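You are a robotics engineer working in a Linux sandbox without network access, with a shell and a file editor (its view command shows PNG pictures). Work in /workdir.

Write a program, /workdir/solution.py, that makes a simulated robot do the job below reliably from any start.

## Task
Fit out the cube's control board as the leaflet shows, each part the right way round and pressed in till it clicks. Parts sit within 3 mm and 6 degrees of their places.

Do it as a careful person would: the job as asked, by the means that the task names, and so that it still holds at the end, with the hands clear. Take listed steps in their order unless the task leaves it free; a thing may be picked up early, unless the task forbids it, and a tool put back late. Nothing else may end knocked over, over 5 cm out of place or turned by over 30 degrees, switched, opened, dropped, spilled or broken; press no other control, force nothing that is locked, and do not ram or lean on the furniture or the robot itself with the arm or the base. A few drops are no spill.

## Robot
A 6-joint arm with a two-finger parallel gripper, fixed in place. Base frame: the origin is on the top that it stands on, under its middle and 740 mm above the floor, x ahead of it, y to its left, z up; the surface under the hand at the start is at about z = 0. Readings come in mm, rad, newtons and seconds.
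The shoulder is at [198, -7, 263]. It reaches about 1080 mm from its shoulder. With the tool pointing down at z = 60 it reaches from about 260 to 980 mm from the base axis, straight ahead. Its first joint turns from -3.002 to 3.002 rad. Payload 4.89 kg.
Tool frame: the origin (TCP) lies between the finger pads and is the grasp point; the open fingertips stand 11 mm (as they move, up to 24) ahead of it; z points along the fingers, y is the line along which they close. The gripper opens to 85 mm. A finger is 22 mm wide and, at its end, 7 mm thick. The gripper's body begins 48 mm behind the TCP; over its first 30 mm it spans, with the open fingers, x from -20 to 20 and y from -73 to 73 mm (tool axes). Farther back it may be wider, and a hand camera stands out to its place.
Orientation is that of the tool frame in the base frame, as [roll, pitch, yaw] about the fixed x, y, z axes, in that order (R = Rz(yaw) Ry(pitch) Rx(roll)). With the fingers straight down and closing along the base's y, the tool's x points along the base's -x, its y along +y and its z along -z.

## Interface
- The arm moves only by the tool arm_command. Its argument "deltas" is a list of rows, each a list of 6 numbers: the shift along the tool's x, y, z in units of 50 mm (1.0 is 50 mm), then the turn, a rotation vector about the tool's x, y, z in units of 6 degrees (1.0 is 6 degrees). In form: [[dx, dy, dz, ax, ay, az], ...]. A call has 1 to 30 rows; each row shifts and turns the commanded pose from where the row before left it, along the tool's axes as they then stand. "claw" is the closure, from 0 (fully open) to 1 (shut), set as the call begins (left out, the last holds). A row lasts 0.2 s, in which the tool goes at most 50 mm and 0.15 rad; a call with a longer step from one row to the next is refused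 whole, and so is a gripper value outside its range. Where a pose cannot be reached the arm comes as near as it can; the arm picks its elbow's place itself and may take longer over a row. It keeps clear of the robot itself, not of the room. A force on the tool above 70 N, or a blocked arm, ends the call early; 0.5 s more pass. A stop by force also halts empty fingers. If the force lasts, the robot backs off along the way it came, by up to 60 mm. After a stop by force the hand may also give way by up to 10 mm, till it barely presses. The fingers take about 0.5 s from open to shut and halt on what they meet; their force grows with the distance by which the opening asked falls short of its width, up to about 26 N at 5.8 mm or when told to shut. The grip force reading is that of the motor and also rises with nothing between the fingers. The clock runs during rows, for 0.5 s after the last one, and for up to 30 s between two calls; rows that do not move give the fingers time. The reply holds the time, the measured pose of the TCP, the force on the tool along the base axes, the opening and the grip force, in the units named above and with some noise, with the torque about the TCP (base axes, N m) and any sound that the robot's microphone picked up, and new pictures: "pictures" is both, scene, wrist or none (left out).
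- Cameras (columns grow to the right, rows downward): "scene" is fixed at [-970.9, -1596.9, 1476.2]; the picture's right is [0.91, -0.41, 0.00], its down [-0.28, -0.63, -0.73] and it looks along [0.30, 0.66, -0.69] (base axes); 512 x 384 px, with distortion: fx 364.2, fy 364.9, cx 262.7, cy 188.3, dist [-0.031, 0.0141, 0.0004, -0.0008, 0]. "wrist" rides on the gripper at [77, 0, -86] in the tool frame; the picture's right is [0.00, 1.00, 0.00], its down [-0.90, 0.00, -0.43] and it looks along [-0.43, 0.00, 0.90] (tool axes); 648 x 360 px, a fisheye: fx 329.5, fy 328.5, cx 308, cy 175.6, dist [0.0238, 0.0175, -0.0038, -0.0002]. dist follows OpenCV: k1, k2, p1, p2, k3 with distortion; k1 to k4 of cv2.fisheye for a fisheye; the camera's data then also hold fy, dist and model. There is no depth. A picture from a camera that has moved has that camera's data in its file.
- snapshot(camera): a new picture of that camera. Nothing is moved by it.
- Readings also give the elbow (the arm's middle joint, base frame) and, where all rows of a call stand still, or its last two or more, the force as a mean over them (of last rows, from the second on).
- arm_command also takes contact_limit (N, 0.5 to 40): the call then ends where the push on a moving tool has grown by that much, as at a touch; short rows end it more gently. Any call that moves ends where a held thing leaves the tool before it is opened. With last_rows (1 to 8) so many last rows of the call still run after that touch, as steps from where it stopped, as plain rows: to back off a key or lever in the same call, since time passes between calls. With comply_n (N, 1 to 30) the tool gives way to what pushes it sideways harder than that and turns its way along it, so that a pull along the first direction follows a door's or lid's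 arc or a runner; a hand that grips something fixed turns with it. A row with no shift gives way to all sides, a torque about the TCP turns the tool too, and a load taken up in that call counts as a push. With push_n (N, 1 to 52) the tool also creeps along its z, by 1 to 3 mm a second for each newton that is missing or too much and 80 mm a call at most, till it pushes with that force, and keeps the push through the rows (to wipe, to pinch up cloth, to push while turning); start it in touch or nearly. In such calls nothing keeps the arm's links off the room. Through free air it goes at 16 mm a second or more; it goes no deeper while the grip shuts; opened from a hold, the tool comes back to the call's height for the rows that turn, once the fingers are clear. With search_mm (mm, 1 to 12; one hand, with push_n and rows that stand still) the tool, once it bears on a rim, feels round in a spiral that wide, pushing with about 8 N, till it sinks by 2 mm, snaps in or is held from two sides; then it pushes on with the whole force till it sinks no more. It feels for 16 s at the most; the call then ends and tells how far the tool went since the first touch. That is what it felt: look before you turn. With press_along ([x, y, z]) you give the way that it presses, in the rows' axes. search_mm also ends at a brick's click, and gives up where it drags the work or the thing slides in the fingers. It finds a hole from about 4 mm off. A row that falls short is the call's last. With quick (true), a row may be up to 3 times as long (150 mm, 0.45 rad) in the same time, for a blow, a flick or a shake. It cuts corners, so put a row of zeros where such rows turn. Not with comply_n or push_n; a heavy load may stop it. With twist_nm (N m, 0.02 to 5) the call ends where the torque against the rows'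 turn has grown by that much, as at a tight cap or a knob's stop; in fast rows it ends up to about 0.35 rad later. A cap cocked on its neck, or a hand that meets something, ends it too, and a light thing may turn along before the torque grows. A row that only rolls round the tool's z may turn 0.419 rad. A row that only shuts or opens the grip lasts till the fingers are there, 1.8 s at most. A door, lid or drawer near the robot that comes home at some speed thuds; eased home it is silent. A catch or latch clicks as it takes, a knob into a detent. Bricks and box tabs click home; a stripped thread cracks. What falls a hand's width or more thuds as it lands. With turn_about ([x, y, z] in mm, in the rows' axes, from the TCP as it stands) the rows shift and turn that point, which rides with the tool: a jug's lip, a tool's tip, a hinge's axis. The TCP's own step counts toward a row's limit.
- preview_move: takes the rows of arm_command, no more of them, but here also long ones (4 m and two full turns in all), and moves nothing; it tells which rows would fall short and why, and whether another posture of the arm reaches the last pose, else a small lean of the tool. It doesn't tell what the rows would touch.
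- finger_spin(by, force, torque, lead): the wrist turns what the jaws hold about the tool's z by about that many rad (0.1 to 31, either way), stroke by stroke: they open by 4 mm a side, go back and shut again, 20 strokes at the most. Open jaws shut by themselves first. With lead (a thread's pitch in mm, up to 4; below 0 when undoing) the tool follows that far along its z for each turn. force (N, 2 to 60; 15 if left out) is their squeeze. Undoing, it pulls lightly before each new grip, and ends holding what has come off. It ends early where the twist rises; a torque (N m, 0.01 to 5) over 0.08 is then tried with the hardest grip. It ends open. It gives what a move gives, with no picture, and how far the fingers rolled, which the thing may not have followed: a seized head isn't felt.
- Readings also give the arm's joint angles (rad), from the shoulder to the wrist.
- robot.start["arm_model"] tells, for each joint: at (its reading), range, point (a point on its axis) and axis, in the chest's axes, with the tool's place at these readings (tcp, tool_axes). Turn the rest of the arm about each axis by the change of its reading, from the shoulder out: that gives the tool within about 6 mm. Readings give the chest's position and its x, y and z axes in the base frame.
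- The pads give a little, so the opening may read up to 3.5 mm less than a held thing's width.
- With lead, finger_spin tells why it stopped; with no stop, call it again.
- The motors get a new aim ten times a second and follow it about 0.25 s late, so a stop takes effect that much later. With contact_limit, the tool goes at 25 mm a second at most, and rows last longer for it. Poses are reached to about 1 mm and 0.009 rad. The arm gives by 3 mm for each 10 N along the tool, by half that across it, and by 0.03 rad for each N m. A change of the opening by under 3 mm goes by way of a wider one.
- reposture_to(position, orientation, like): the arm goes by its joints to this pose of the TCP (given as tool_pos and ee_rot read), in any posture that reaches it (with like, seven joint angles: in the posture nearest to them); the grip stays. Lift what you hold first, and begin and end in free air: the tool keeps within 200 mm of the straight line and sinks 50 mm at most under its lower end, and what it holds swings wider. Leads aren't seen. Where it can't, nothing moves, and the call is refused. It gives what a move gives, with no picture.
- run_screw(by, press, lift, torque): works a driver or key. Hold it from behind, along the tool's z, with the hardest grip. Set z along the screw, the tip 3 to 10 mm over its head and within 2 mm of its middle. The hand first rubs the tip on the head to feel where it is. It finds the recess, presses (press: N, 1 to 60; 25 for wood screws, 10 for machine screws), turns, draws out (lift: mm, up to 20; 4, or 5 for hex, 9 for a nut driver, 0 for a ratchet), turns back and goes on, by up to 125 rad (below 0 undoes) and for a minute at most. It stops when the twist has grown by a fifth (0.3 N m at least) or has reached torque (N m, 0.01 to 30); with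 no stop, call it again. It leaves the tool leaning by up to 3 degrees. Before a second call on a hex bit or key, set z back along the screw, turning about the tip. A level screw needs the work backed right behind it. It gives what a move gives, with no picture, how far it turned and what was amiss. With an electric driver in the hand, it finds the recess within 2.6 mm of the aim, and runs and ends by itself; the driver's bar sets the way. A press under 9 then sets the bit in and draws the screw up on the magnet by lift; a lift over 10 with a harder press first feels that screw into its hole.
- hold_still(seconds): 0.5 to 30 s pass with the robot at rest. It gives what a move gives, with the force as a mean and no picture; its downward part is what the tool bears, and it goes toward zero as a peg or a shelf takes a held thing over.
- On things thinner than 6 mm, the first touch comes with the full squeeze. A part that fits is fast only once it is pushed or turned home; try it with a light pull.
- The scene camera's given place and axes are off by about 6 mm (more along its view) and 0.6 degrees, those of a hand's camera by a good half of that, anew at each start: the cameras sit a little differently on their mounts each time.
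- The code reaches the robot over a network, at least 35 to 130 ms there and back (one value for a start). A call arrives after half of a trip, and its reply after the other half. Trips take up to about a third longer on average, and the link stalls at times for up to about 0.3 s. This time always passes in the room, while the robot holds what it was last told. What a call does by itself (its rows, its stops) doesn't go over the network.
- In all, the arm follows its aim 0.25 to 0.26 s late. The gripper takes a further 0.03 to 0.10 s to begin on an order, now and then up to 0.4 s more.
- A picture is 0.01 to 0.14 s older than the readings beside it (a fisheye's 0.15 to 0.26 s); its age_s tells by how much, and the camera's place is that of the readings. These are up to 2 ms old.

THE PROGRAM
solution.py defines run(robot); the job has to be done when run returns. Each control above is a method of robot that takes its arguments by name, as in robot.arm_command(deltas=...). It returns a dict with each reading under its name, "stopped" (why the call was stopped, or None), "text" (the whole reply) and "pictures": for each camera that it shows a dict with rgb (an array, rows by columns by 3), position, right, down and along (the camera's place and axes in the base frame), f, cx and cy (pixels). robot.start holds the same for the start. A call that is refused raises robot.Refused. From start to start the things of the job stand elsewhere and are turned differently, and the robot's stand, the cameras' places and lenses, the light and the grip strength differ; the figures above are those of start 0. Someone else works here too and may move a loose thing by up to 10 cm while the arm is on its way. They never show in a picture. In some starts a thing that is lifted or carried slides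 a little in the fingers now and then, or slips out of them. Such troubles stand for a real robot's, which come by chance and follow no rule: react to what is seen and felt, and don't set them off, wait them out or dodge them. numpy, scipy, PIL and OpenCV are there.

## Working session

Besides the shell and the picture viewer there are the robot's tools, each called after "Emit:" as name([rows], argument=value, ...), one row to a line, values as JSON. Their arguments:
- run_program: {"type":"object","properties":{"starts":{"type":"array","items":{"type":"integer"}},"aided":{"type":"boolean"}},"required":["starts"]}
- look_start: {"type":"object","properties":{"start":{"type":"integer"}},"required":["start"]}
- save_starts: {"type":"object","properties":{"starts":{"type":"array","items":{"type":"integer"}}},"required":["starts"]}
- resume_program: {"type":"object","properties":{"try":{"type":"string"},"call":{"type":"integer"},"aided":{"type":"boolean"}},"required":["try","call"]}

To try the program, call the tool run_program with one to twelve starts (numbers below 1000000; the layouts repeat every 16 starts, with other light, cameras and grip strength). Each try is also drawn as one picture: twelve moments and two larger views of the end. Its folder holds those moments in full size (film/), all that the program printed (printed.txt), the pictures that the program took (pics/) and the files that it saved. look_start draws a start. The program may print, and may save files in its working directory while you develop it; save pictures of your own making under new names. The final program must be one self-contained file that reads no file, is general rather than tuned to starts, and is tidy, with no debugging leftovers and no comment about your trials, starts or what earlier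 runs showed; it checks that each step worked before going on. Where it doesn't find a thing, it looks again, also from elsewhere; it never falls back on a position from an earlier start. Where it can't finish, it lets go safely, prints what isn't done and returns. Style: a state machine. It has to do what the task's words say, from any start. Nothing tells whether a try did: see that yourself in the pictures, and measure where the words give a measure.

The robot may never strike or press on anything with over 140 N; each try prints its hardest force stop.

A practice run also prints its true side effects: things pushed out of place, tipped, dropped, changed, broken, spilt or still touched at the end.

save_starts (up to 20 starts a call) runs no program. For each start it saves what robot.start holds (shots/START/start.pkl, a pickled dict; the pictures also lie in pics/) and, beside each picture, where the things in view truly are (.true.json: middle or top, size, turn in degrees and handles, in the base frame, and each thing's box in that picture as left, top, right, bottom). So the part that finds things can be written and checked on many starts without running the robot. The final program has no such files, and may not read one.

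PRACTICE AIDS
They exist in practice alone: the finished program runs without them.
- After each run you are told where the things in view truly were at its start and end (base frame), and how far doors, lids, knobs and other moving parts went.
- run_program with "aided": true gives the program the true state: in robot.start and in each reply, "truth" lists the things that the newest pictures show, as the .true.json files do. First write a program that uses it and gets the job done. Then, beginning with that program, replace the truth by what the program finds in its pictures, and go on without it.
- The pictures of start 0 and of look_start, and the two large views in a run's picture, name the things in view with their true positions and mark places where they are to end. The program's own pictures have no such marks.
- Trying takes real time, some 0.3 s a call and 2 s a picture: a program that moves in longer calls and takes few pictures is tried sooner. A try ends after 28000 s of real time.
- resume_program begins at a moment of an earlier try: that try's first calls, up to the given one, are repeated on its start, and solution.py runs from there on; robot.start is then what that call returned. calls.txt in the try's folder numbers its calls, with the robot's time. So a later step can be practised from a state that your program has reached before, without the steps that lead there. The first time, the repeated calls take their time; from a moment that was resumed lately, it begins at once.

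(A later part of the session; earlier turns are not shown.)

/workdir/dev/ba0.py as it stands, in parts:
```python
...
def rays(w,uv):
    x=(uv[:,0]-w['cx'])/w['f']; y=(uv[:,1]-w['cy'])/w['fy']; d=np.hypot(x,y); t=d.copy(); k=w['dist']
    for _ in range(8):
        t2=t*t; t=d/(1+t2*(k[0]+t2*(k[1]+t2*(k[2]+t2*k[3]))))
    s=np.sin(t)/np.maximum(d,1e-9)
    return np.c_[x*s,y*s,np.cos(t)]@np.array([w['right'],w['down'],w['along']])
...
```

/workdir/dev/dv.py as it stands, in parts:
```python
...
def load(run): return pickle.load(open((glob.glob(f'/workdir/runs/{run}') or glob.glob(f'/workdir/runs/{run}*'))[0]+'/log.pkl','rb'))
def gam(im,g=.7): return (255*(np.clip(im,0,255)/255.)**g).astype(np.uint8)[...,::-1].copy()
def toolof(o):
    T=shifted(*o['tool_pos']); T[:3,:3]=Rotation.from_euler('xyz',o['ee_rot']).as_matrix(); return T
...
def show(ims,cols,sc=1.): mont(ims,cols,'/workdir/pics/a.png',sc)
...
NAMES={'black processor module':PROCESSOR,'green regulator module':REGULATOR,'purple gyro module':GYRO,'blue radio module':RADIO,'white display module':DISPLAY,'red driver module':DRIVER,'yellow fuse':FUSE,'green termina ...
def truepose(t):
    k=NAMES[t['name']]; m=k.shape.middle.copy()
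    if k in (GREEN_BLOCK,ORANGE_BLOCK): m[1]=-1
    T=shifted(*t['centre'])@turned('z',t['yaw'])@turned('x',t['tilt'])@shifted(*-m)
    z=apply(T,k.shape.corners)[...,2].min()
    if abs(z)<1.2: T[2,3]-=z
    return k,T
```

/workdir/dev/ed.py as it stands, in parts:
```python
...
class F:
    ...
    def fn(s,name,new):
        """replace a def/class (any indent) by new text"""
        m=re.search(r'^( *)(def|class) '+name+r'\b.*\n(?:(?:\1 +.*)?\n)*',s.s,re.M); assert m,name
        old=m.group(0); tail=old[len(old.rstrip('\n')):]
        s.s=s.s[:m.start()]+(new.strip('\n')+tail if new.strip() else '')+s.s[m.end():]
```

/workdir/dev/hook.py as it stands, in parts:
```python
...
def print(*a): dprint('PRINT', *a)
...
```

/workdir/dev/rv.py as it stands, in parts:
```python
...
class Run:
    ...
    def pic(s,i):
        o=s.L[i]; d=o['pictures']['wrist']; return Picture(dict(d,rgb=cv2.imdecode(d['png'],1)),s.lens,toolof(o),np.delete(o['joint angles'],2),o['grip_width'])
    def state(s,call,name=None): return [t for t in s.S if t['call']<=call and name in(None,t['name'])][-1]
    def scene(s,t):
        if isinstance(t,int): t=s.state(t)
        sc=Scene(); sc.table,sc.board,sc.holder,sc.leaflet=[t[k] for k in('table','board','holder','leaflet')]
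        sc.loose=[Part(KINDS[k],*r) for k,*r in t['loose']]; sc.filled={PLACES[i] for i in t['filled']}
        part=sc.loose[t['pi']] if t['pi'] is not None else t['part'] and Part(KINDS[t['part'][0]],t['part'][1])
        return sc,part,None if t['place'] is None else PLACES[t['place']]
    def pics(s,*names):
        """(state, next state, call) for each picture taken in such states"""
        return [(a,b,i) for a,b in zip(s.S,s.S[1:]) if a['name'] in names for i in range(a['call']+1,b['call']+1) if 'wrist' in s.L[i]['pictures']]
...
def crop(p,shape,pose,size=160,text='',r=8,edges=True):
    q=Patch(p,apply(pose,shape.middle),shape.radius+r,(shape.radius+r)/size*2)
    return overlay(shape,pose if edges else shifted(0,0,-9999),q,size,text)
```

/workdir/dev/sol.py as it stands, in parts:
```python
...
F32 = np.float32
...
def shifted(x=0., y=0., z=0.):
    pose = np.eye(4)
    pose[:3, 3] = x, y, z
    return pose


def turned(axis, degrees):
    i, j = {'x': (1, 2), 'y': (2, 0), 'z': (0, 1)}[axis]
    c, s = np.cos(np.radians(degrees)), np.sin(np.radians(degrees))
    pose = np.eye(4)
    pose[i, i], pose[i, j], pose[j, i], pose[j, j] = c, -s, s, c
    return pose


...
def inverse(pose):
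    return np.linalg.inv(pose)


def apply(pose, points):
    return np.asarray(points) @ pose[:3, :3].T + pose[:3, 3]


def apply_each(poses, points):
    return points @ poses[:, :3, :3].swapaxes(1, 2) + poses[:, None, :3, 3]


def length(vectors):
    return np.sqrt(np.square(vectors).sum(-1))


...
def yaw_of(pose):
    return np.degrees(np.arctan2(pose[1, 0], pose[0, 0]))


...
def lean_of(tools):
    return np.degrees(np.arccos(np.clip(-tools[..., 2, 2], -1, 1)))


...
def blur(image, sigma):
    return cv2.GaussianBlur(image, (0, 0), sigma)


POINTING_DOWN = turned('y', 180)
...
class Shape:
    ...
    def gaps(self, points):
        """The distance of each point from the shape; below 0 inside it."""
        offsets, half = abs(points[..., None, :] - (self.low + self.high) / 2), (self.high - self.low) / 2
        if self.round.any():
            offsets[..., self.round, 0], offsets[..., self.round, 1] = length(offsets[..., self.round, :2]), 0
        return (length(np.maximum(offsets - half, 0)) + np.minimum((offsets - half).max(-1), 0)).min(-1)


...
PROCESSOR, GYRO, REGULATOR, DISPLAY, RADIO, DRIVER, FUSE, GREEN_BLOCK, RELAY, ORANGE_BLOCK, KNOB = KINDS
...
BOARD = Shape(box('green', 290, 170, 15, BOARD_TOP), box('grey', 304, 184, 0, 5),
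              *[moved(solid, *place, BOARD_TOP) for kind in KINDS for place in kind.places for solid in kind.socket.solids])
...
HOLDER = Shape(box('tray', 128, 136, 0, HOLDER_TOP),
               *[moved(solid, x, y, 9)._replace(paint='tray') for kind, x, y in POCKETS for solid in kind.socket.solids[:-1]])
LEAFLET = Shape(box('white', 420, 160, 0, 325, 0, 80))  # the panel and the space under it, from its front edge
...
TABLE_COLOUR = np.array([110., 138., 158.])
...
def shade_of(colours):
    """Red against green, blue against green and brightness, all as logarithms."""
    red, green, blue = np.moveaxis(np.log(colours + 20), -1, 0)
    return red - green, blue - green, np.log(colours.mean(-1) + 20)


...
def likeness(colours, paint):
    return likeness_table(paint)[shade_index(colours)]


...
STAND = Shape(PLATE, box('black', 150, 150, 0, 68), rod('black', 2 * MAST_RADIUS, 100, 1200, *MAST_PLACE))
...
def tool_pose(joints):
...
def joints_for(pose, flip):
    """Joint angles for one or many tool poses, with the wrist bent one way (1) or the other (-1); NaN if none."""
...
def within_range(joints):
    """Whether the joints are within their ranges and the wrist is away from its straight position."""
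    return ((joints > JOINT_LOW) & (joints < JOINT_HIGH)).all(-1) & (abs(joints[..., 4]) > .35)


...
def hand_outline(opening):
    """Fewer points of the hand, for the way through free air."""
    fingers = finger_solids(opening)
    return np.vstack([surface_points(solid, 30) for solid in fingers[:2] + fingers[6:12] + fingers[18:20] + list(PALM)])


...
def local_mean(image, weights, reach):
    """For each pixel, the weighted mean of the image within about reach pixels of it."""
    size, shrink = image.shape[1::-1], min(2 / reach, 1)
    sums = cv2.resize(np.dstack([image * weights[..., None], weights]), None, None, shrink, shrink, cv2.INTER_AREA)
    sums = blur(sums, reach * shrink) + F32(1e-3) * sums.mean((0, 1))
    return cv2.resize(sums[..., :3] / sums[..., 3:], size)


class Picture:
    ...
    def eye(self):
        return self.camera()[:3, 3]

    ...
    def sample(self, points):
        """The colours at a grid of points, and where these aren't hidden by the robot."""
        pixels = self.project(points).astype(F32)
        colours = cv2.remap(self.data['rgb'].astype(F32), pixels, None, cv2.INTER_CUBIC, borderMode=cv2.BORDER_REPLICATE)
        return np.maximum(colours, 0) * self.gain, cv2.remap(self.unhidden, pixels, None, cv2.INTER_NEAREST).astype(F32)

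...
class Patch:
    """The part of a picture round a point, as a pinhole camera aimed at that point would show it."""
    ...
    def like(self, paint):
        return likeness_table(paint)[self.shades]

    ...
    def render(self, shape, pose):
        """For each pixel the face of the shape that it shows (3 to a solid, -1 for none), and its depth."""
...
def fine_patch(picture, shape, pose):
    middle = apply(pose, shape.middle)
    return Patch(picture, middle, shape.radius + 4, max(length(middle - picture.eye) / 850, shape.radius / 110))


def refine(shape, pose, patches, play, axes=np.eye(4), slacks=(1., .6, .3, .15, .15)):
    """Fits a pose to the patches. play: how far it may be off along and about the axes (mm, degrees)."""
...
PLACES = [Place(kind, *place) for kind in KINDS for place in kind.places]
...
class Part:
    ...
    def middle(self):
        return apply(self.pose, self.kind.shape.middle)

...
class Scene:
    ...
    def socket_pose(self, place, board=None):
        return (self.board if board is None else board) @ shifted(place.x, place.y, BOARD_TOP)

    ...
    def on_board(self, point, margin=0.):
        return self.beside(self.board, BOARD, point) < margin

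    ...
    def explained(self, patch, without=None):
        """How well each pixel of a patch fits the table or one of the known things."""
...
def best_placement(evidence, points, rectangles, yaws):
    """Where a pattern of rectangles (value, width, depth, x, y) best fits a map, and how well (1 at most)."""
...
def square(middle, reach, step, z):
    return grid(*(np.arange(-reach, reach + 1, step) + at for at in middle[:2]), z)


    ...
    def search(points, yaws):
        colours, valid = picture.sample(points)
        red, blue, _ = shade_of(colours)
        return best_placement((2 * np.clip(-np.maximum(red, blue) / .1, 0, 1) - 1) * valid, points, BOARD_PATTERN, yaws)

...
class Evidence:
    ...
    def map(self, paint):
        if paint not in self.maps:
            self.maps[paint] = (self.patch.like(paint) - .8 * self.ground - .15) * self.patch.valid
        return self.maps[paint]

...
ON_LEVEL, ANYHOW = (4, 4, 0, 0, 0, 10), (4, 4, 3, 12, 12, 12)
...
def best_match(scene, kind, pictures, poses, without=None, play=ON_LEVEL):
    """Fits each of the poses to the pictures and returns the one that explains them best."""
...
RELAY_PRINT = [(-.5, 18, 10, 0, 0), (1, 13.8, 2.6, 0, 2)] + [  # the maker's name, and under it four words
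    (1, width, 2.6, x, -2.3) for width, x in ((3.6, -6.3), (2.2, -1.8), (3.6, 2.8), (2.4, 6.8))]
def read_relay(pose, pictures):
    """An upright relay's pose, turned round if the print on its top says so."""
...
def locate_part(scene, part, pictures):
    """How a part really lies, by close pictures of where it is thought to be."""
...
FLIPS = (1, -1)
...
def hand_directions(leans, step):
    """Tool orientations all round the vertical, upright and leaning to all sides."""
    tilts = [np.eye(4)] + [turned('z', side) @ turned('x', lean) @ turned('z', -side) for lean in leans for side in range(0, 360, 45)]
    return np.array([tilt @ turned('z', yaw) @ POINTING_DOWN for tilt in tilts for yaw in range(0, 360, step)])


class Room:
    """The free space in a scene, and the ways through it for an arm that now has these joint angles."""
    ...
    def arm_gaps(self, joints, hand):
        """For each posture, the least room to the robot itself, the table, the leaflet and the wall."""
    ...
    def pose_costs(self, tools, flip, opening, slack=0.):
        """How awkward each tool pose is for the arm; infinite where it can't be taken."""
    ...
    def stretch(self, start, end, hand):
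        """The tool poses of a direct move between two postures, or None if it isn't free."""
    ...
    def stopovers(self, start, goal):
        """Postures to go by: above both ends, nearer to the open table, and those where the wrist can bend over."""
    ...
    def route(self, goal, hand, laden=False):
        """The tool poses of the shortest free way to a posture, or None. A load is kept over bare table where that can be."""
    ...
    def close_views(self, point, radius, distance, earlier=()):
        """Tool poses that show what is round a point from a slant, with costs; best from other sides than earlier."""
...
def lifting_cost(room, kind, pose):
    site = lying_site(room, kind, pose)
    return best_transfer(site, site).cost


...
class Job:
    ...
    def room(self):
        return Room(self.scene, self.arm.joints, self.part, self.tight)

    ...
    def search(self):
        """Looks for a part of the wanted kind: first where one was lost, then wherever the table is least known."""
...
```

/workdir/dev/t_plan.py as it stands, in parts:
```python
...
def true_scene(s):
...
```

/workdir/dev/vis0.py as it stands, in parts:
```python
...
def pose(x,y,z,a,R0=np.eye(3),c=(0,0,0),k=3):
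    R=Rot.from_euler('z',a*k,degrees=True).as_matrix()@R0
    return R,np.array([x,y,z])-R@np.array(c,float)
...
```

```bash
cd /workdir/dev; python - <<'E'
from rv import *
R=Run('016_start14'); t=[t for t in R.S if t['call']==53 and t['name']=='look'][0]; sc,part,place=R.scene(t); room=Room(sc,t['joints'],part)
print(part.kind.name,part.middle,t['joints'])
tools,costs=room.close_views(part.middle,part.kind.shape.radius,175); hand=hand_outline(85)
costs = np.where(apply_each(tools, hand)[..., 2].min(1) < room.floor, np.inf, costs)
tools, costs = tools[costs < np.inf], costs[costs < np.inf]
joints = np.vstack([joints_for(tools, flip) for flip in FLIPS])
costs = np.concatenate([costs + room.pose_costs(tools, flip, 85, -8) for flip in FLIPS])
costs += np.nan_to_num(abs(joints - room.joints).sum(1)) / 8
for i in np.argsort(costs)[:14]: r=room.route(joints[i],hand); print(costs[i].round(2),joints[i],r and len(r))
g=joints[np.argmin(costs)]
for j in room.stopovers(room.joints,g):
    if within_range(j): print(j,room.arm_gaps(j[None],hand),apply(tool_pose(j),hand)[:,2].min().round(),bool(room.stretch(room.joints,j,hand)),bool(room.stretch(j,g,hand)))
E
```

```text
regulator [  80.44 -519.57   11.1 ] [-1.49  1.22  0.87  4.58 -1.52  0.06]
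2.21 [-1.79  0.8   1.44 -0.91 -1.57 -0.05] None
2.22 [-1.8   0.79  1.44 -0.91 -1.57  0.3 ] None
2.25 [-1.78  0.8   1.44 -0.91 -1.57 -0.39] None
2.27 [-1.8   0.79  1.45 -0.9  -1.57  0.64] None
2.29 [-1.78  0.8   1.44 -0.91 -1.57 -0.73] None
2.31 [-1.81  0.78  1.46 -0.89 -1.57  0.98] None
2.33 [-1.77  0.79  1.45 -0.9  -1.57 -1.08] None
2.36 [-1.81  0.78  1.48 -0.89 -1.57  1.33] None
2.38 [-1.77  0.79  1.46 -0.9  -1.57 -1.42] None
2.4 [-1.81  0.77  1.49 -0.88 -1.57  1.68] None
2.42 [-1.77  0.78  1.47 -0.89 -1.57 -1.77] None
2.45 [-1.81  0.76  1.5  -0.88 -1.57  2.03] None
2.47 [-1.77  0.77  1.49 -0.88 -1.57 -2.12] None
2.49 [-1.81  0.76  1.51 -0.87 -1.57  2.38] None
[-1.49  1.19  0.87  4.56 -1.52  0.06] [26.] 89.0 True False
[-1.47  0.77  1.41 -0.97 -1.57  0.06] [26.] 93.0 False True
[-1.49  1.12  0.87  4.49 -1.52  0.06] [26.] 139.0 True False
[-1.47  0.71  1.37 -1.06 -1.57  0.06] [26.] 143.0 False True
[-1.49  1.03  0.83  4.36 -1.52  0.06] [26.] 219.0 True False
[-1.49  0.96  0.61  4.07 -1.52  0.06] [26.] 359.0 True False
[-1.47  0.56  1.03  4.73 -1.57  0.06] [26.] 363.0 True False
[-1.52  1.15  0.96  4.61 -1.54  0.04] [26.] 84.0 True False
[-1.51  0.74  1.47 -0.93 -1.57  0.06] [26.] 88.0 False True
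[-1.53  1.01  0.98  4.49 -1.55  0.03] [26.] 179.0 True False
[-1.52  0.61  1.42 -1.11 -1.57  0.06] [26.] 183.0 False True
[-1.6   1.02  1.14  4.66 -1.58 -0.02] [26.] 119.0 True False
[-1.6   0.62  1.59 -0.93 -1.57  0.06] [26.] 123.0 False True
[-1.6   0.8   0.99  4.28 -1.58 -0.02] [26.] 329.0 True False
[-1.79  0.77  1.43 -0.94 -1.57 -0.05] [26.] 86.0 False True
[-1.79  0.77  1.43 -0.94 -1.57 -0.05] [26.] 86.0 False True
[-1.79  0.7   1.4  -1.04 -1.57 -0.05] [26.] 136.0 False True
[-1.79  0.7   1.4  -1.04 -1.57 -0.05] [26.] 136.0 False True
[-1.74  0.74  1.5  -0.9  -1.57  0.01] [26.] 81.0 False True
[-1.74  0.74  1.5  -0.9  -1.57 -0.05] [26.] 81.0 False True
[-1.72  0.61  1.45 -1.08 -1.57  0.02] [26.] 176.0 False True
[-1.72  0.61  1.45 -1.08 -1.57 -0.05] [26.] 176.0 False True
[-1.6   0.63  1.6  -0.92 -1.57  0.14] [26.] 116.0 False True
[-1.6   0.63  1.6  -0.92 -1.57 -0.05] [26.] 116.0 False True
```

```bash
cd /workdir/dev; cat ed.py; cat > t_loc.py <<'E'
from rv import *
# t_loc.py out runs.. : relocate on every first 'look' picture, compare with truth
res=[]
for rn in sys.argv[2:]:
    R=Run(rn)
    for a,b,i in R.pics('look'):
        sc,part,place=R.scene(a); tr=[t for t in R.L[i].get('truth',[]) if NAMES.get(t['name']) is part.kind and length(np.array(t['centre'])-part.middle)<12]
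        if not tr or sc.on_board(part.middle,15): continue
        t=tr[0]; f=locate_part(sc,part,[R.pic(i)]); k=part.kind
        m=k.shape.middle.copy()
        if k in (GREEN_BLOCK,ORANGE_BLOCK): m[1]=-1
        e=length(apply(f.pose,m)-t['centre']); dt=abs(180-lean_of(f.pose)-t['tilt']); per=360/len(k.turns); dy=abs((yaw_of(f.pose)-t['yaw']+per/2)%per-per/2)*(k is not KNOB)
        res.append((rn,i,k.name,e,dt,dy,f.quality))
pickle.dump(res,open(sys.argv[1],'wb'))
E
cat > t_loc2.py <<'E'
import pickle,sys,numpy as np
r=sum((pickle.load(open(f,'rb')) for f in sys.argv[1:]),[])
for k in sorted({x[2] for x in r}):
    a=np.array([x[3:] for x in r if x[2]==k]); print(k,len(a),'err',np.median(a[:,0]).round(2),'q',np.percentile(a[:,3],[0,10,50]).round(2))
for x in r:
    if x[3]>1.6 or x[4]>8 or x[5]>5 or x[6]<.4: print(*x[:3],np.round(x[3:],2))
E
cat > loc.sh <<'E'
cd /workdir/dev; export OMP_NUM_THREADS=1
python t_loc.py /tmp/l1.pkl 015_start1 015_start4 015_start5 016_start2 016_start3 016_start7 016_start9 016_start15 016_start14 & sleep 3
python t_loc.py /tmp/l2.pkl 015_start6 015_start10 016_start8 016_start11 016_start12 016_start13; wait; python t_loc2.py /tmp/l1.pkl /tmp/l2.pkl
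E
time sh loc.sh
```

```text
import re
class F:
    def __init__(s,n):
        import glob; s.p=n if '/' in n else glob.glob(f'/workdir/src/{n}*')[0]; s.s=open(s.p).read()
    def __enter__(s): return s
    def __exit__(s,*a):
        if a[0] is None: open(s.p,'w').write(s.s)
    def r(s,a,b):
        assert a in s.s,('missing',a); s.s=s.s.replace(a,b)
    def fn(s,name,new):
        """replace a def/class (any indent) by new text"""
        m=re.search(r'^( *)(def|class) '+name+r'\b.*\n(?:(?:\1 +.*)?\n)*',s.s,re.M); assert m,name
        old=m.group(0); tail=old[len(old.rstrip('\n')):]
        s.s=s.s[:m.start()]+(new.strip('\n')+tail if new.strip() else '')+s.s[m.end():]
display 12 err 0.65 q [0.44 0.63 0.66]
driver 47 err 0.66 q [0.09 0.12 0.54]
fuse 53 err 0.42 q [0.56 0.63 0.68]
green block 54 err 0.48 q [0.46 0.6  0.69]
gyro 18 err 0.52 q [0.37 0.41 0.71]
knob 17 err 0.64 q [0.23 0.45 0.6 ]
orange block 20 err 0.34 q [0.62 0.65 0.71]
processor 15 err 0.5 q [0.27 0.49 0.65]
radio 15 err 0.46 q [0.2  0.51 0.66]
regulator 15 err 0.63 q [0.56 0.6  0.69]
relay 11 err 0.31 q [0.49 0.68 0.76]
015_start1 53 gyro [0.57 0.   0.23 0.37]
015_start1 55 regulator [  0.51   0.   179.65   0.69]
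015_start1 87 regulator [  0.63   0.   179.73   0.6 ]
015_start1 248 fuse [ 4.14 22.93  3.67  0.68]
015_start1 412 knob [0.46 0.   0.   0.34]
015_start5 63 regulator [  0.91   0.   179.47   0.72]
015_start5 215 fuse [ 3.88  2.88 87.48  0.63]
015_start5 220 fuse [4.58 0.07 2.99 0.64]
016_start2 46 regulator [  0.54   0.   179.68   0.69]
016_start7 71 radio [0.43 0.   0.1  0.2 ]
016_start9 13 processor [  5.05 179.81 179.57   0.65]
016_start14 102 driver [0.37 0.69 0.12 0.39]
015_start6 13 processor [0.69 0.   0.12 0.27]
015_start6 291 orange block [  2.3  180.   179.42   0.65]
015_start10 40 regulator [  0.29   0.   179.66   0.69]
016_start11 35 regulator [  1.     0.   179.72   0.72]
016_start11 149 driver [0.76 0.   0.44 0.12]
016_start11 151 driver [0.61 0.   0.39 0.09]
016_start11 153 driver [0.73 0.   0.21 0.12]
016_start11 155 driver [0.81 0.   0.48 0.12]
016_start11 157 driver [0.71 0.   0.25 0.1 ]
016_start11 159 driver [0.71 0.   0.36 0.13]
016_start11 161 driver [0.65 0.   0.42 0.11]
016_start11 163 driver [0.68 0.   0.38 0.12]
016_start11 428 knob [0.18 0.   0.   0.23]
016_start12 37 regulator [  0.64   0.   179.5    0.72]
016_start13 111 driver [0.54 0.   0.22 0.26]
real	1m32.064s
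user	2m46.639s
sys	0m0.824s
```

```bash
cd /workdir/dev; cat > t_a.py <<'E'
from rv import *
ims=[]; tops=[]
for rn in sorted(glob.glob('/workdir/runs/01[56]_start*')):
    R=Run(os.path.basename(rn))
    for a,b,i in R.pics('look','pick'):
        sc,part,place=R.scene(a)
        tr=[t for t in R.L[i].get('truth',[]) if NAMES.get(t['name']) is REGULATOR is part.kind and length(np.array(t['centre'])-part.middle)<12 and t['tilt']<1]
        if not tr: continue
        p=R.pic(i); T=truepose(tr[0])[1]; T=refine(REGULATOR.shape,T,[fine_patch(p,REGULATOR.shape,T)],ON_LEVEL)
        if a['name']=='look' and len(ims)<12: ims.append(crop(p,REGULATOR.shape,T,220,f'{rn[23:]}:{i}',3,False))
        c,v=p.sample(apply(T,square((0,0),27.4,.25,11.05)))
        tops.append(c)
m=np.median(tops,0)[::-1]; print(len(tops),m.shape)
ims=ims[:9]+[cv2.resize(gam(m*1.5),(220,220))]
show(ims,5)
E
python t_a.py
```

```text
39 (224, 224, 3)
```

View /workdir/pics/a.png

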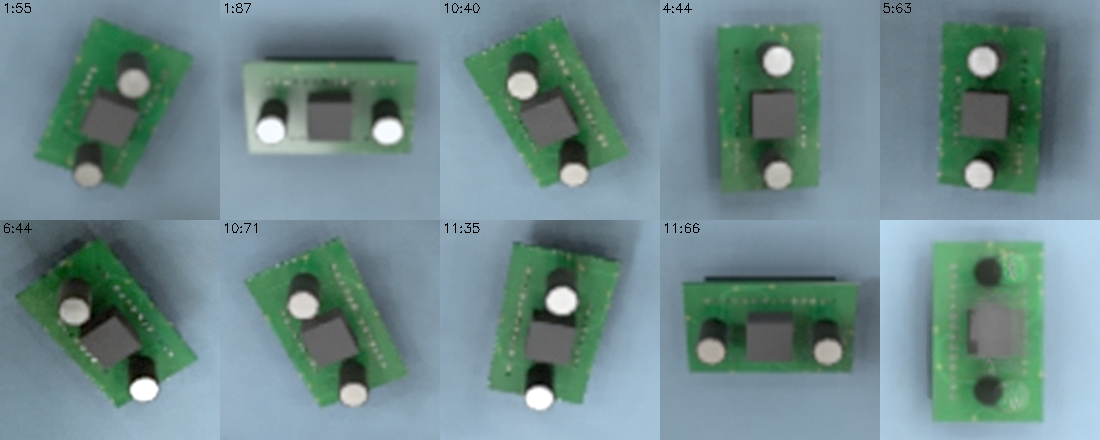

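```bash
cd /workdir/dev; python - <<'E'
from ed import F
with F('40') as f:
    f.r("""        colours = cv2.remap(self.data['rgb'].astype(F32), pixels, None, cv2.INTER_CUBIC, borderMode=cv2.BORDER_REPLICATE)
        return np.maximum(colours, 0) * self.gain, cv2""","""        colours = cv2.remap(self.colours, pixels, None, cv2.INTER_CUBIC, borderMode=cv2.BORDER_REPLICATE)
        return np.maximum(colours, 0), cv2""")
    f.fn('gain','''
    def colours(self):
        """The picture with its colour cast and its wide shadows evened out, so that the table has its usual colour."""
        pixels = self.data['rgb'].astype(F32)
        red, green, blue = np.moveaxis(np.log(blur(pixels, 1) + 1), -1, 0)
        table = (abs(blue - red - .4) < .28) & (abs(green - red - .62 * (blue - red)) < .09) & (pixels[..., 1] > 25)
        if table.mean() < .02:
            return pixels
        pixels *= TABLE_COLOUR / np.median(pixels[table], axis=0)
        light = local_mean(pixels, likeness(pixels, 'table') * table, 25, .05)[..., 1:2] / F32(TABLE_COLOUR[1])
        return pixels / np.clip(light, .4, 1.4) ** .8
''')
    f.r("def local_mean(image, weights, reach):","def local_mean(image, weights, reach, fallback=1e-3):")
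    f.r("F32(1e-3) * sums","F32(fallback) * sums")
with F('50') as f:
    f.r("""            solids = patch.render(shape, pose)[0] // 3
            spread""","""            faces, depth = patch.render(shape, pose)
            solids = np.where(patch.eye[2] + depth * patch.rays[..., 2] > -3, faces // 3, -1)
            spread""")
    f.r("if shape not in (BOARD, HOLDER):","if shape not in (BOARD, HOLDER, LEAFLET):")
    f.r("match.area - .3 * misfit","match.area * (1 + .04 * match.pose[2, 2]) - .3 * misfit")
E
sh loc.sh
```

```text
display 12 err 0.64 q [0.33 0.6  0.65]
driver 47 err 0.66 q [0.24 0.47 0.55]
fuse 53 err 0.42 q [0.56 0.63 0.68]
green block 54 err 0.47 q [0.56 0.63 0.71]
gyro 18 err 0.52 q [0.27 0.66 0.71]
knob 17 err 0.6 q [0.56 0.56 0.61]
orange block 20 err 0.36 q [0.63 0.65 0.71]
processor 15 err 0.54 q [0.14 0.34 0.6 ]
radio 15 err 0.46 q [0.13 0.48 0.67]
regulator 15 err 0.63 q [0.56 0.6  0.68]
relay 11 err 0.34 q [0.47 0.63 0.74]
015_start1 55 regulator [  0.52   0.   179.69   0.66]
015_start1 87 regulator [  0.63   0.   179.71   0.6 ]
015_start1 248 fuse [ 4.12 22.93  3.45  0.67]
015_start5 63 regulator [  0.9    0.   179.47   0.7 ]
015_start5 114 driver [1.17 0.   0.47 0.39]
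015_start5 215 fuse [ 3.88  2.88 87.55  0.66]
015_start5 220 fuse [4.56 0.07 3.09 0.58]
016_start2 46 regulator [  0.54   0.   179.68   0.69]
016_start7 71 radio [0.41 0.   0.08 0.13]
016_start9 13 processor [  4.22 179.81 179.57   0.54]
015_start6 13 processor [0.67 0.   0.13 0.14]
015_start6 56 display [0.51 0.   0.61 0.33]
015_start6 291 orange block [  2.29 180.   179.46   0.65]
015_start10 13 processor [0.58 0.   0.55 0.28]
015_start10 40 regulator [  0.29   0.   179.64   0.68]
016_start11 35 regulator [  0.98   0.   179.71   0.72]
016_start12 24 gyro [0.89 0.   0.02 0.27]
016_start12 37 regulator [  0.63   0.   179.5    0.7 ]
016_start13 111 driver [0.54 0.   0.21 0.24]
```

```bash
cd /workdir/dev && cat > t_q.py <<'E'
from rv import *
ims=[]
for a in sys.argv[1:]:
    rn,c=a.split(':'); c=int(c)
    R=Run(rn); t=[t for t in R.S if t['call']<c][-1]; sc,part,place=R.scene(t); k=part.kind
    tr=[t for t in R.L[c].get('truth',[]) if NAMES.get(t['name']) is k and length(np.array(t['centre'])-part.middle)<12]
    p=R.pic(c)
    m=best_match(sc,k,[p],[truepose(tr[0])[1]],part); q=Patch(p,m.middle,k.shape.radius+8,max(length(m.middle-p.eye)/750,k.shape.radius/100))
    s=q.render(k.shape,m.pose)[0]//3; g=sc.explained(q,part); out=[]
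    for paint in sorted({x.paint for x in k.shape.solids}|{'table'}):
        mk=np.array([x.paint==paint for x in k.shape.solids]+[paint=='table'])[s]
        if mk.any(): out.append(f"{paint} {np.median(q.image[mk],0).round().astype(int).tolist()} {q.like(paint)[mk].mean():.2f}/{g[mk].mean():.2f}")
    print(a,round(m.quality,2),*out,sep=' | ')
    ims.append(cv2.resize(gam(q.image*(.6+.4*q.valid[...,None])),(180,180)))
show(ims,7)
E
python t_q.py 016_start7:71 016_start9:13 015_start6:13 015_start6:56 015_start10:13 016_start12:24 016_start13:111
```

```text
016_start7:71 | 0.13 | black [34, 43, 60] 0.02/0.29 | blue [213, 224, 251] 0.37/0.05 | steel [258, 287, 315] 0.16/0.04 | table [107, 135, 155] 0.97/0.97
016_start9:13 | 0.42 | black [20, 18, 17] 0.79/0.07 | charcoal [7, 8, 8] 0.74/0.01 | steel [43, 40, 34] 0.17/0.01 | table [83, 108, 121] 0.84/0.84
015_start6:13 | 0.15 | black [39, 38, 34] 0.46/0.05 | charcoal [45, 40, 32] 0.35/0.03 | steel [171, 161, 144] 0.17/0.01 | table [105, 131, 149] 0.96/0.96
015_start6:56 | 0.33 | charcoal [42, 36, 28] 0.30/0.01 | orange [172, 107, 28] 0.51/0.00 | table [99, 125, 142] 0.94/0.94 | white [212, 207, 196] 0.85/0.00
015_start10:13 | 0.28 | black [56, 53, 46] 0.60/0.00 | charcoal [75, 71, 63] 0.47/0.03 | steel [208, 201, 186] 0.36/0.02 | table [99, 124, 139] 0.90/0.90
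016_start12:24 | 0.27 | black [91, 91, 91] 0.47/0.05 | purple [218, 205, 241] 0.41/0.00 | table [105, 130, 149] 0.93/0.94 | white [316, 315, 313] 0.82/0.00
016_start13:111 | 0.24 | black [87, 81, 81] 0.43/0.03 | fins [226, 226, 231] 0.36/0.00 | red [223, 190, 194] 0.38/0.00 | steel [336, 349, 364] 0.84/0.00 | table [109, 136, 156] 0.94/0.94
```

View /workdir/pics/a.png

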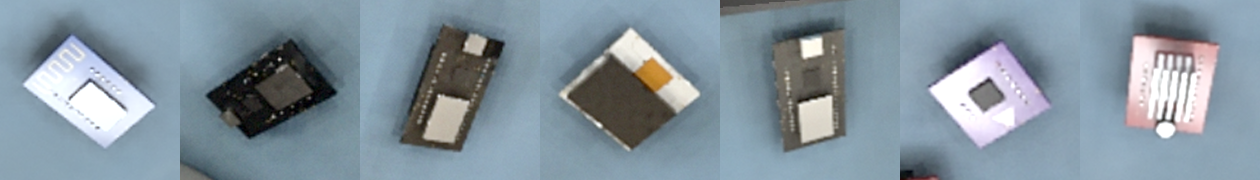

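```bash
cd /workdir/dev; python - <<'E'
from ed import F
with F('25') as f:
    f.r("""    for light, glare in itertools.product(np.linspace(0, 1, 14) ** 1.5, np.linspace(0, 1, 12) ** 1.7):
        shade = shade_of(np.multiply(colour, least_light + light * (1 - least_light)) + glare * most_glare)
""","""    casts = [(1, 1, 1)] + [(1.06, 1, .9)] * (paint != 'table')
    for light, glare, cast in itertools.product(np.linspace(0, 1, 14) ** 1.5, np.linspace(0, 1, 12) ** 1.7, casts):
        shade = shade_of((np.multiply(colour, least_light + light * (1 - least_light)) + glare * most_glare) * cast)
""")
    f.r("'steel': ((330, 332, 335), .16, 50)","'steel': ((330, 332, 335), .12, 50)")
with F('50') as f:
    f.r("match.area * (1 + .04 * match.pose[2, 2]) - .3 * misfit","match.area * (1 + .04 * match.pose[2, 2]) - .6 * misfit")
    f.r('''def locate_part(''','''def regulator_lead(pose, picture):
    """How much a picture speaks for this pose of a regulator rather than the reverse: by its rows of solder and its headers."""
    patch, lead = fine_patch(picture, REGULATOR.shape, pose), 0
    faces, depth = patch.render(REGULATOR.shape, pose)
    x, y, _ = np.moveaxis(apply(inverse(pose), patch.eye + patch.rays * depth[..., None]), -1, 0)
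    top = cv2.erode((faces == 2) * patch.valid, np.ones((int(2.5 / patch.step) | 1,) * 2))
    specks = length(patch.image - local_mean(patch.image, top * (abs(abs(x) - 9) > 1), 1.5 / patch.step))
    for side in (-1, 1):
        on_row, beside = (top * (low <= abs(x - 9 * side)) * (abs(x - 9 * side) < high) for low, high in ((0, .7), (1.5, 3)))
        middle, plain = ((specks * mask).sum() / (mask.sum() + 1) for mask in (on_row * (abs(y) < 11), beside))
        ends = on_row * (abs(abs(y) - 15) < 2.3)
        lead -= side * ((specks - (middle + plain) / 2) * ends).sum() * patch.step ** 2 * max(middle - plain, 0) / (middle ** 2 + 25)
    return lead


def locate_part(''')
E
cat > t_a.py <<'E'
from rv import *
for rn in sorted(glob.glob('/workdir/runs/01[56]_start*')):
    R=Run(os.path.basename(rn)); out=[]
    for a,b,i in R.pics('look','pick'):
        sc,part,place=R.scene(a)
        tr=[t for t in R.L[i].get('truth',[]) if NAMES.get(t['name']) is REGULATOR is part.kind and length(np.array(t['centre'])-part.middle)<12 and t['tilt']<1]
        if not tr: continue
        p=R.pic(i); T=truepose(tr[0])[1]; T=refine(REGULATOR.shape,T,[fine_patch(p,REGULATOR.shape,T)],ON_LEVEL)
        e=apply(inverse(T),p.eye); out.append(f'{i}:{regulator_lead(T,p):.1f}({np.degrees(np.arctan2(e[1],e[0])):.0f})')
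    print(rn[14:],*out)
E
python t_a.py; sh loc.sh
```

```text
015_start1 55:7.0(-68) 56:1.1(-2) 57:6.5(178) 87:1.0(179) 88:2.9(177)
015_start10 40:15.8(-117) 41:2.2(-2) 42:9.1(178)
015_start2
015_start4 44:8.4(127) 45:0.6(179)
015_start5 63:10.7(-130) 64:11.8(-4) 65:4.8(-180)
015_start6 44:5.6(-125) 45:2.7(4)
016_start10 71:10.5(-116) 72:1.9(-0) 73:6.4(179)
016_start11 35:9.4(101) 36:2.4(180) 66:2.8(178) 67:1.7(179)
016_start12 37:7.0(163) 39:4.1(1) 40:7.7(-172)
016_start13 46:9.2(-72) 47:1.3(179)
016_start14
016_start15
016_start2 46:8.3(61) 47:3.4(2) 77:3.5(2) 78:8.7(-179)
016_start3 42:6.5(-106) 43:2.3(177)
016_start4 69:4.1(-74) 71:0.5(177)
016_start7 37:9.9(-71) 38:0.8(-180)
016_start8 36:6.6(-143) 37:4.3(177)
016_start9
display 12 err 0.64 q [0.62 0.73 0.76]
driver 47 err 0.66 q [0.24 0.49 0.56]
fuse 53 err 0.42 q [0.57 0.7  0.74]
green block 54 err 0.47 q [0.56 0.64 0.71]
gyro 18 err 0.52 q [0.27 0.67 0.71]
knob 17 err 0.6 q [0.56 0.56 0.61]
orange block 20 err 0.36 q [0.65 0.65 0.72]
processor 15 err 0.54 q [0.54 0.63 0.7 ]
radio 15 err 0.46 q [0.24 0.55 0.72]
regulator 15 err 0.63 q [0.56 0.61 0.7 ]
relay 11 err 0.34 q [0.47 0.63 0.74]
015_start1 55 regulator [  0.52   0.   179.69   0.68]
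015_start1 248 fuse [ 4.12 22.93  3.45  0.78]
015_start5 63 regulator [  0.9    0.   179.47   0.71]
015_start5 215 fuse [ 3.89  2.88 87.58  0.72]
015_start5 220 fuse [4.56 0.07 3.09 0.74]
016_start2 46 regulator [  0.54   0.   179.68   0.69]
016_start7 71 radio [0.41 0.   0.08 0.24]
015_start6 291 orange block [  2.29 180.   179.46   0.65]
015_start10 40 regulator [  0.29   0.   179.64   0.71]
016_start11 35 regulator [  0.98   0.   179.71   0.73]
016_start12 24 gyro [0.89 0.   0.02 0.27]
016_start12 37 regulator [  0.63   0.   179.5    0.7 ]
016_start13 111 driver [0.54 0.   0.21 0.24]
```

```bash
cd /workdir/dev; python - <<'E'
from ed import F
with F('50') as f:
    f.r("match.area * (1 + .04 * match.pose[2, 2])","match.area * (1 + .12 * min(match.pose[2, 2], 0))")
    f.fn('read_relay','''
def relay_lead(pose, picture):
    """How much the print on an upright relay speaks for this pose rather than for the reverse."""
    points = square((0, 0), 12, .2, RELAY.crown[2])
    top = (abs(points[..., :2]) < (9, 6)).all(-1).astype(F32)
    colours, valid = picture.sample(apply(pose, points))
    ink = (colours - local_mean(colours, top, 14)).sum(-1) * top * valid
    return np.subtract(*(best_placement(ink, points, RELAY_PRINT, [yaw])[1] for yaw in (0, 180)))
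''')
    f.r('How much a picture speaks for this pose of a regulator rather than the reverse: by its rows of solder and its headers.','How much the long and the short row of solder on an upright regulator speak for this pose rather than for the reverse.')
    f.r("""    if kind is RELAY and found.pose[2, 2] > .8:
        found.pose = read_relay(found.pose, pictures)
""","""    lead = {RELAY: relay_lead, REGULATOR: regulator_lead}.get(kind)
    if lead and found.pose[2, 2] > .8 and sum(lead(found.pose, picture) for picture in pictures) < 0:
        found.pose = found.pose @ turned('z', 180)
""")
with F('60') as f:
    f.r("""            if start[4] * goal[4] < 0:
                for swing in (0, -.4, .4):
                    base = joints_for(shifted(*hub) @ POINTING_DOWN, 1)[0] + swing
                    yield np.array([base, 0, 1.9, 1.9 - np.pi / 2, .5 * flip, (start[5] + goal[5]) / 2])
""","""            for swing in (0, -.4, .4):
                base = joints_for(shifted(*hub) @ POINTING_DOWN, 1)[0] + swing
                yield np.array([base, 0, 1.9, 1.9 - np.pi / 2, .5 * flip, (start[5] + goal[5]) / 2])
""")
E
cat > t_route.py <<'E'
from rv import *
# random pairs of valid low postures -> share of routes found
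rng=np.random.default_rng(0)
for rn in sys.argv[1:]:
    R=Run(rn); t=R.state(20,'choose'); sc,part,place=R.scene(t); room=Room(sc,t['joints']); hand=hand_outline(85); J=[]
    D=hand_directions((20,40,60),20)
    while len(J)<61:
        p=sc.loose[rng.integers(len(sc.loose))].middle if rng.random()<.6 else sc.socket_pose(PLACES[rng.integers(19)])[:3,3]
        T=shifted(*p[:2],80)@D[rng.integers(len(D))]; f=rng.choice(FLIPS)
        if room.pose_costs(T[None],f,85)[0]<np.inf: J.append(joints_for(T,f))
    bad=0;t0=time.time();n=[]
    for a,b in zip(J,J[1:]):
        room.joints=a; r=room.route(b,hand)
        if r is None: bad+=1; print('  ',a,b,room.arm_gaps(np.array([a,b]),hand))
        else: n.append(len(r))
    print(rn,'bad',bad,'t',round((time.time()-t0)/60,2),np.percentile(n,[50,90,100]))
E
python t_route.py 016_start14 016_start3 016_start15 016_start8 016_start13
```

```text
   [-1.6   0.56  1.86 -0.48 -1.32  0.53] [-1.6   1.51  0.29  4.24 -1.59  2.25] [26.    9.17]
016_start14 bad 1 t 0.12 [ 65.   95.6 162. ]
016_start3 bad 0 t 0.06 [ 60.5  87.1 105. ]
   [-0.98  0.43  2.34  0.59 -2.07 -0.2 ] [-1.83  1.13  1.11  4.7  -1.74  1.72] [26. 26.]
   [-1.83  1.13  1.11  4.7  -1.74  1.72] [-1.77  0.46  2.3   2.59  0.89 -0.43] [26.   18.46]
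016_start15 bad 2 t 0.12 [ 62.   93.4 121. ]
   [-0.48  0.82  1.66 -0.9  -2.23  1.69] [-0.51  1.25  1.1   4.51 -2.01  1.12] [26.    8.69]
   [-0.51  1.25  1.1   4.51 -2.01  1.12] [-1.09  0.8   1.61 -0.05 -0.7   2.38] [ 8.69 26.  ]
016_start8 bad 2 t 0.06 [ 52.  90. 129.]
   [-0.37  1.17  1.01  4.66 -1.8   2.86] [-0.35  0.48  2.02  0.01 -1.85 -2.18] [21.29 26.  ]
016_start13 bad 1 t 0.16 [ 51.  88. 112.]
```

```bash
cd /workdir/dev; python - <<'E'
from ed import F
with F('30') as f:
    f.r("first = (shoulder + elbow - pitch + 1.33) % (2 * np.pi) - 1.33","first = (shoulder + elbow - pitch + 1.9 - .6 * flip) % (2 * np.pi) - 1.9 + .6 * flip")
E
export OMP_NUM_THREADS=1; python t_route.py 016_start14 016_start15 016_start8 016_start13; (python t_plan.py 0 1 2 3 4 5 6 7 > a.txt 2>&1 &  sleep 2; python t_plan.py 8 9 10 11 12 13 14 15 > b.txt 2>&1; wait); cat a.txt b.txt | python -c "
import sys,re
for l in sys.stdin:
    p=l.strip().split(' | '); print(p[0][:7],[x for x in p if 'NO' in x or 'none' in x or re.search(r'\d\ds|\d\d\.\d',x)])"
```

```text
016_start14 bad 0 t 0.06 [ 50.   90.1 102. ]
016_start15 bad 0 t 0.06 [ 58.   92.2 107. ]
016_start8 bad 0 t 0.06 [ 58.   88.1 102. ]
016_start13 bad 0 t 0.06 [ 60.5  90.  101. ]
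0 20 pr ['gre v219 NOPLAN 0s']
1 29 pr ['gyr v219 NOPLAN 1s', 'ora v219 NOPLAN 11s']
2 44 pr ['ora S14.9(35/35) 28s 3.5(50/40)']
3 100 p ['dis v219 NOPLAN 5s pressinf', 'fus NOVIEW NOPLAN 0s', 'gre v219 NOPLAN 11s', 'ora v219 NOPLAN 30s', 'kno v280 NOROUTE-a NOROUTE-c 6.6B(45/45) 15s', 'kno v219 6.2B(50/50) 16s', 'kno none']
4 25 pr []
5 34 pr []
6 56 pr ['gre a90 S9.2(35/55) 14s 0.9(10/10)', 'gre S5.8(50/40) 14s 0.8']
7 29 pr ['gre 16.8(25/65)p']
8 52 pr ['fus v219 14.5(25/61)p', 'ora NOROUTE-a 11.5B(45/45) 28s']
9 30 pr []
10 50 p ['gre S3.4(45/45) 13s 0.7', 'gre S5.6(45/45) 11s 0.6', 'ora NOPLAN 13s']
11 13 p []
12 36 p ['gre NOPLAN 8s', 'ora S3.4(45/45) 14s 0.6']
13 41 p ['gre v219 NOPLAN 12s']
14 66 p ['gre v219 NOPLAN 21s', 'ora v219 NOPLAN 17s', 'kno 12.8(30/60)p']
15 70 p ['gre NOPLAN 26s', 'gre S3.9(35/55) 13s 0.8']
```

```bash
cd /workdir/dev; cat > t_a.py <<'E'
from t_plan import *
for s in map(int,sys.argv[1:]):
    sc=true_scene(s); q=joints_for(toolof(load(f'00[78]_start{s}')[0]),1)
    for place in PLACES:
        parts=[p for p in sc.loose if p.kind is place.kind]
        if not parts: continue
        part=parts[0]; room=Room(sc,q,part); c=lifting_cost(room,part.kind,part.pose)
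        if c>3:
            pts=apply(part.pose,part.kind.points)
            near=sorted((sh.gaps(apply(inverse(po),pts)).min().round(),n) for sh,po,n in [(o.kind.shape,o.pose,o.kind.name) for o in sc.loose if o is not part]+[(BOARD,sc.board,'board'),(HOLDER,sc.holder,'holder'),(LEAFLET,sc.leaflet,'leaflet'),(STAND,np.eye(4),'stand')])[:2]
            print(s,part.kind.name,part.middle.round(),'up',part.pose[2,:3].round(1),'lift',round(c,1),[(float(a),b) for a,b in near],'wall',round(400-apply(inverse(sc.table),part.middle)[1]))
        sc.loose.remove(part); sc.filled.add(place)
E
python t_a.py 0 1 2 3 4 5 6 7 8 9 10 11 12 13 14 15
```

```text
0 driver [ 147. -234.   12.] up [0. 0. 1.] lift 4.6 [(45.0, 'stand'), (97.0, 'board')] wall 553
0 fuse [ 427. -414.    2.] up [0.  1.  0.1] lift 7.0 [(21.0, 'board'), (22.0, 'leaflet')] wall 273
0 green block [ 444. -923.    7.] up [0. 1. 0.] lift inf [(95.0, 'knob'), (149.0, 'holder')] wall 256
1 gyro [565. 687.   7.] up [0. 0. 1.] lift inf [(34.0, 'display'), (41.0, 'leaflet')] wall 125
1 fuse [252. 156.  16.] up [ 0.   0.9 -0.3] lift 7.2 [(0.0, 'holder'), (100.0, 'board')] wall 438
2 orange block [619.  16.   7.] up [0. 1. 0.] lift 22.8 [(11.0, 'leaflet'), (60.0, 'knob')] wall 220
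3 fuse [248. -45.   2.] up [0.  1.  0.1] lift 5.1 [(48.0, 'fuse'), (49.0, 'green block')] wall 605
3 fuse [-142. -190.    2.] up [0.  1.  0.1] lift inf [(64.0, 'stand'), (68.0, 'holder')] wall 460
3 green block [176. -29.   7.] up [0. 1. 0.] lift 13.1 [(55.0, 'stand'), (115.0, 'board')] wall 621
3 green block [  21. -259.   22.] up [0. 0. 1.] lift 7.2 [(0.0, 'holder'), (50.0, 'stand')] wall 391
3 orange block [  58. -388.    7.] up [0. 1. 0.] lift 15.7 [(15.0, 'leaflet'), (68.0, 'board')] wall 262
3 knob [-119. -288.    8.] up [0. 0. 1.] lift 6.8 [(50.0, 'holder'), (57.0, 'knob')] wall 362
3 knob [ -91. -358.    8.] up [0. 0. 1.] lift 9.2 [(72.0, 'holder'), (136.0, 'leaflet')] wall 292
4 fuse [515. 427.   2.] up [0.  1.  0.1] lift 8.7 [(23.0, 'board'), (25.0, 'leaflet')] wall 263
5 green block [ 929. -132.    7.] up [0. 1. 0.] lift 10.6 [(41.0, 'leaflet'), (183.0, 'knob')] wall 110
6 green block [ 190. -529.    7.] up [0. 1. 0.] lift 3.6 [(4.0, 'board'), (42.0, 'knob')] wall 480
6 green block [ 350. -685.    7.] up [0. 1. 0.] lift 3.5 [(3.0, 'holder'), (32.0, 'orange block')] wall 320
7 fuse [227. 101.   2.] up [0.  1.  0.1] lift 3.7 [(55.0, 'knob'), (60.0, 'board')] wall 580
7 green block [ 178. -173.    7.] up [0. 1. 0.] lift 8.8 [(58.0, 'stand'), (73.0, 'holder')] wall 421
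7 green block [ 491. -113.    7.] up [0. 1. 0.] lift 10.2 [(22.0, 'leaflet'), (32.0, 'board')] wall 242
8 fuse [ 167. -531.    2.] up [0.  1.  0.1] lift 16.0 [(30.0, 'leaflet'), (85.0, 'knob')] wall 149
8 fuse [195. -81.   2.] up [0.  1.  0.1] lift 5.3 [(62.0, 'board'), (73.0, 'stand')] wall 599
9 knob [648. -26.   8.] up [-0.  0.  1.] lift 3.6 [(19.0, 'leaflet'), (24.0, 'board')] wall 223
12 green block [ 866. -180.    7.] up [0. 1. 0.] lift 10.1 [(16.0, 'leaflet'), (47.0, 'knob')] wall 177
13 fuse [ 838. -257.    2.] up [0.  1.  0.1] lift 4.2 [(29.0, 'leaflet'), (41.0, 'orange block')] wall 267
13 orange block [ 890. -221.    7.] up [0. 1. 0.] lift 8.8 [(45.0, 'leaflet'), (128.0, 'holder')] wall 204
15 processor [  84. -240.    7.] up [0. 0. 1.] lift 13.9 [(54.0, 'stand'), (55.0, 'regulator')] wall 526
15 regulator [ 175. -173.   11.] up [0. 0. 1.] lift 4.4 [(46.0, 'stand'), (87.0, 'board')] wall 435
```

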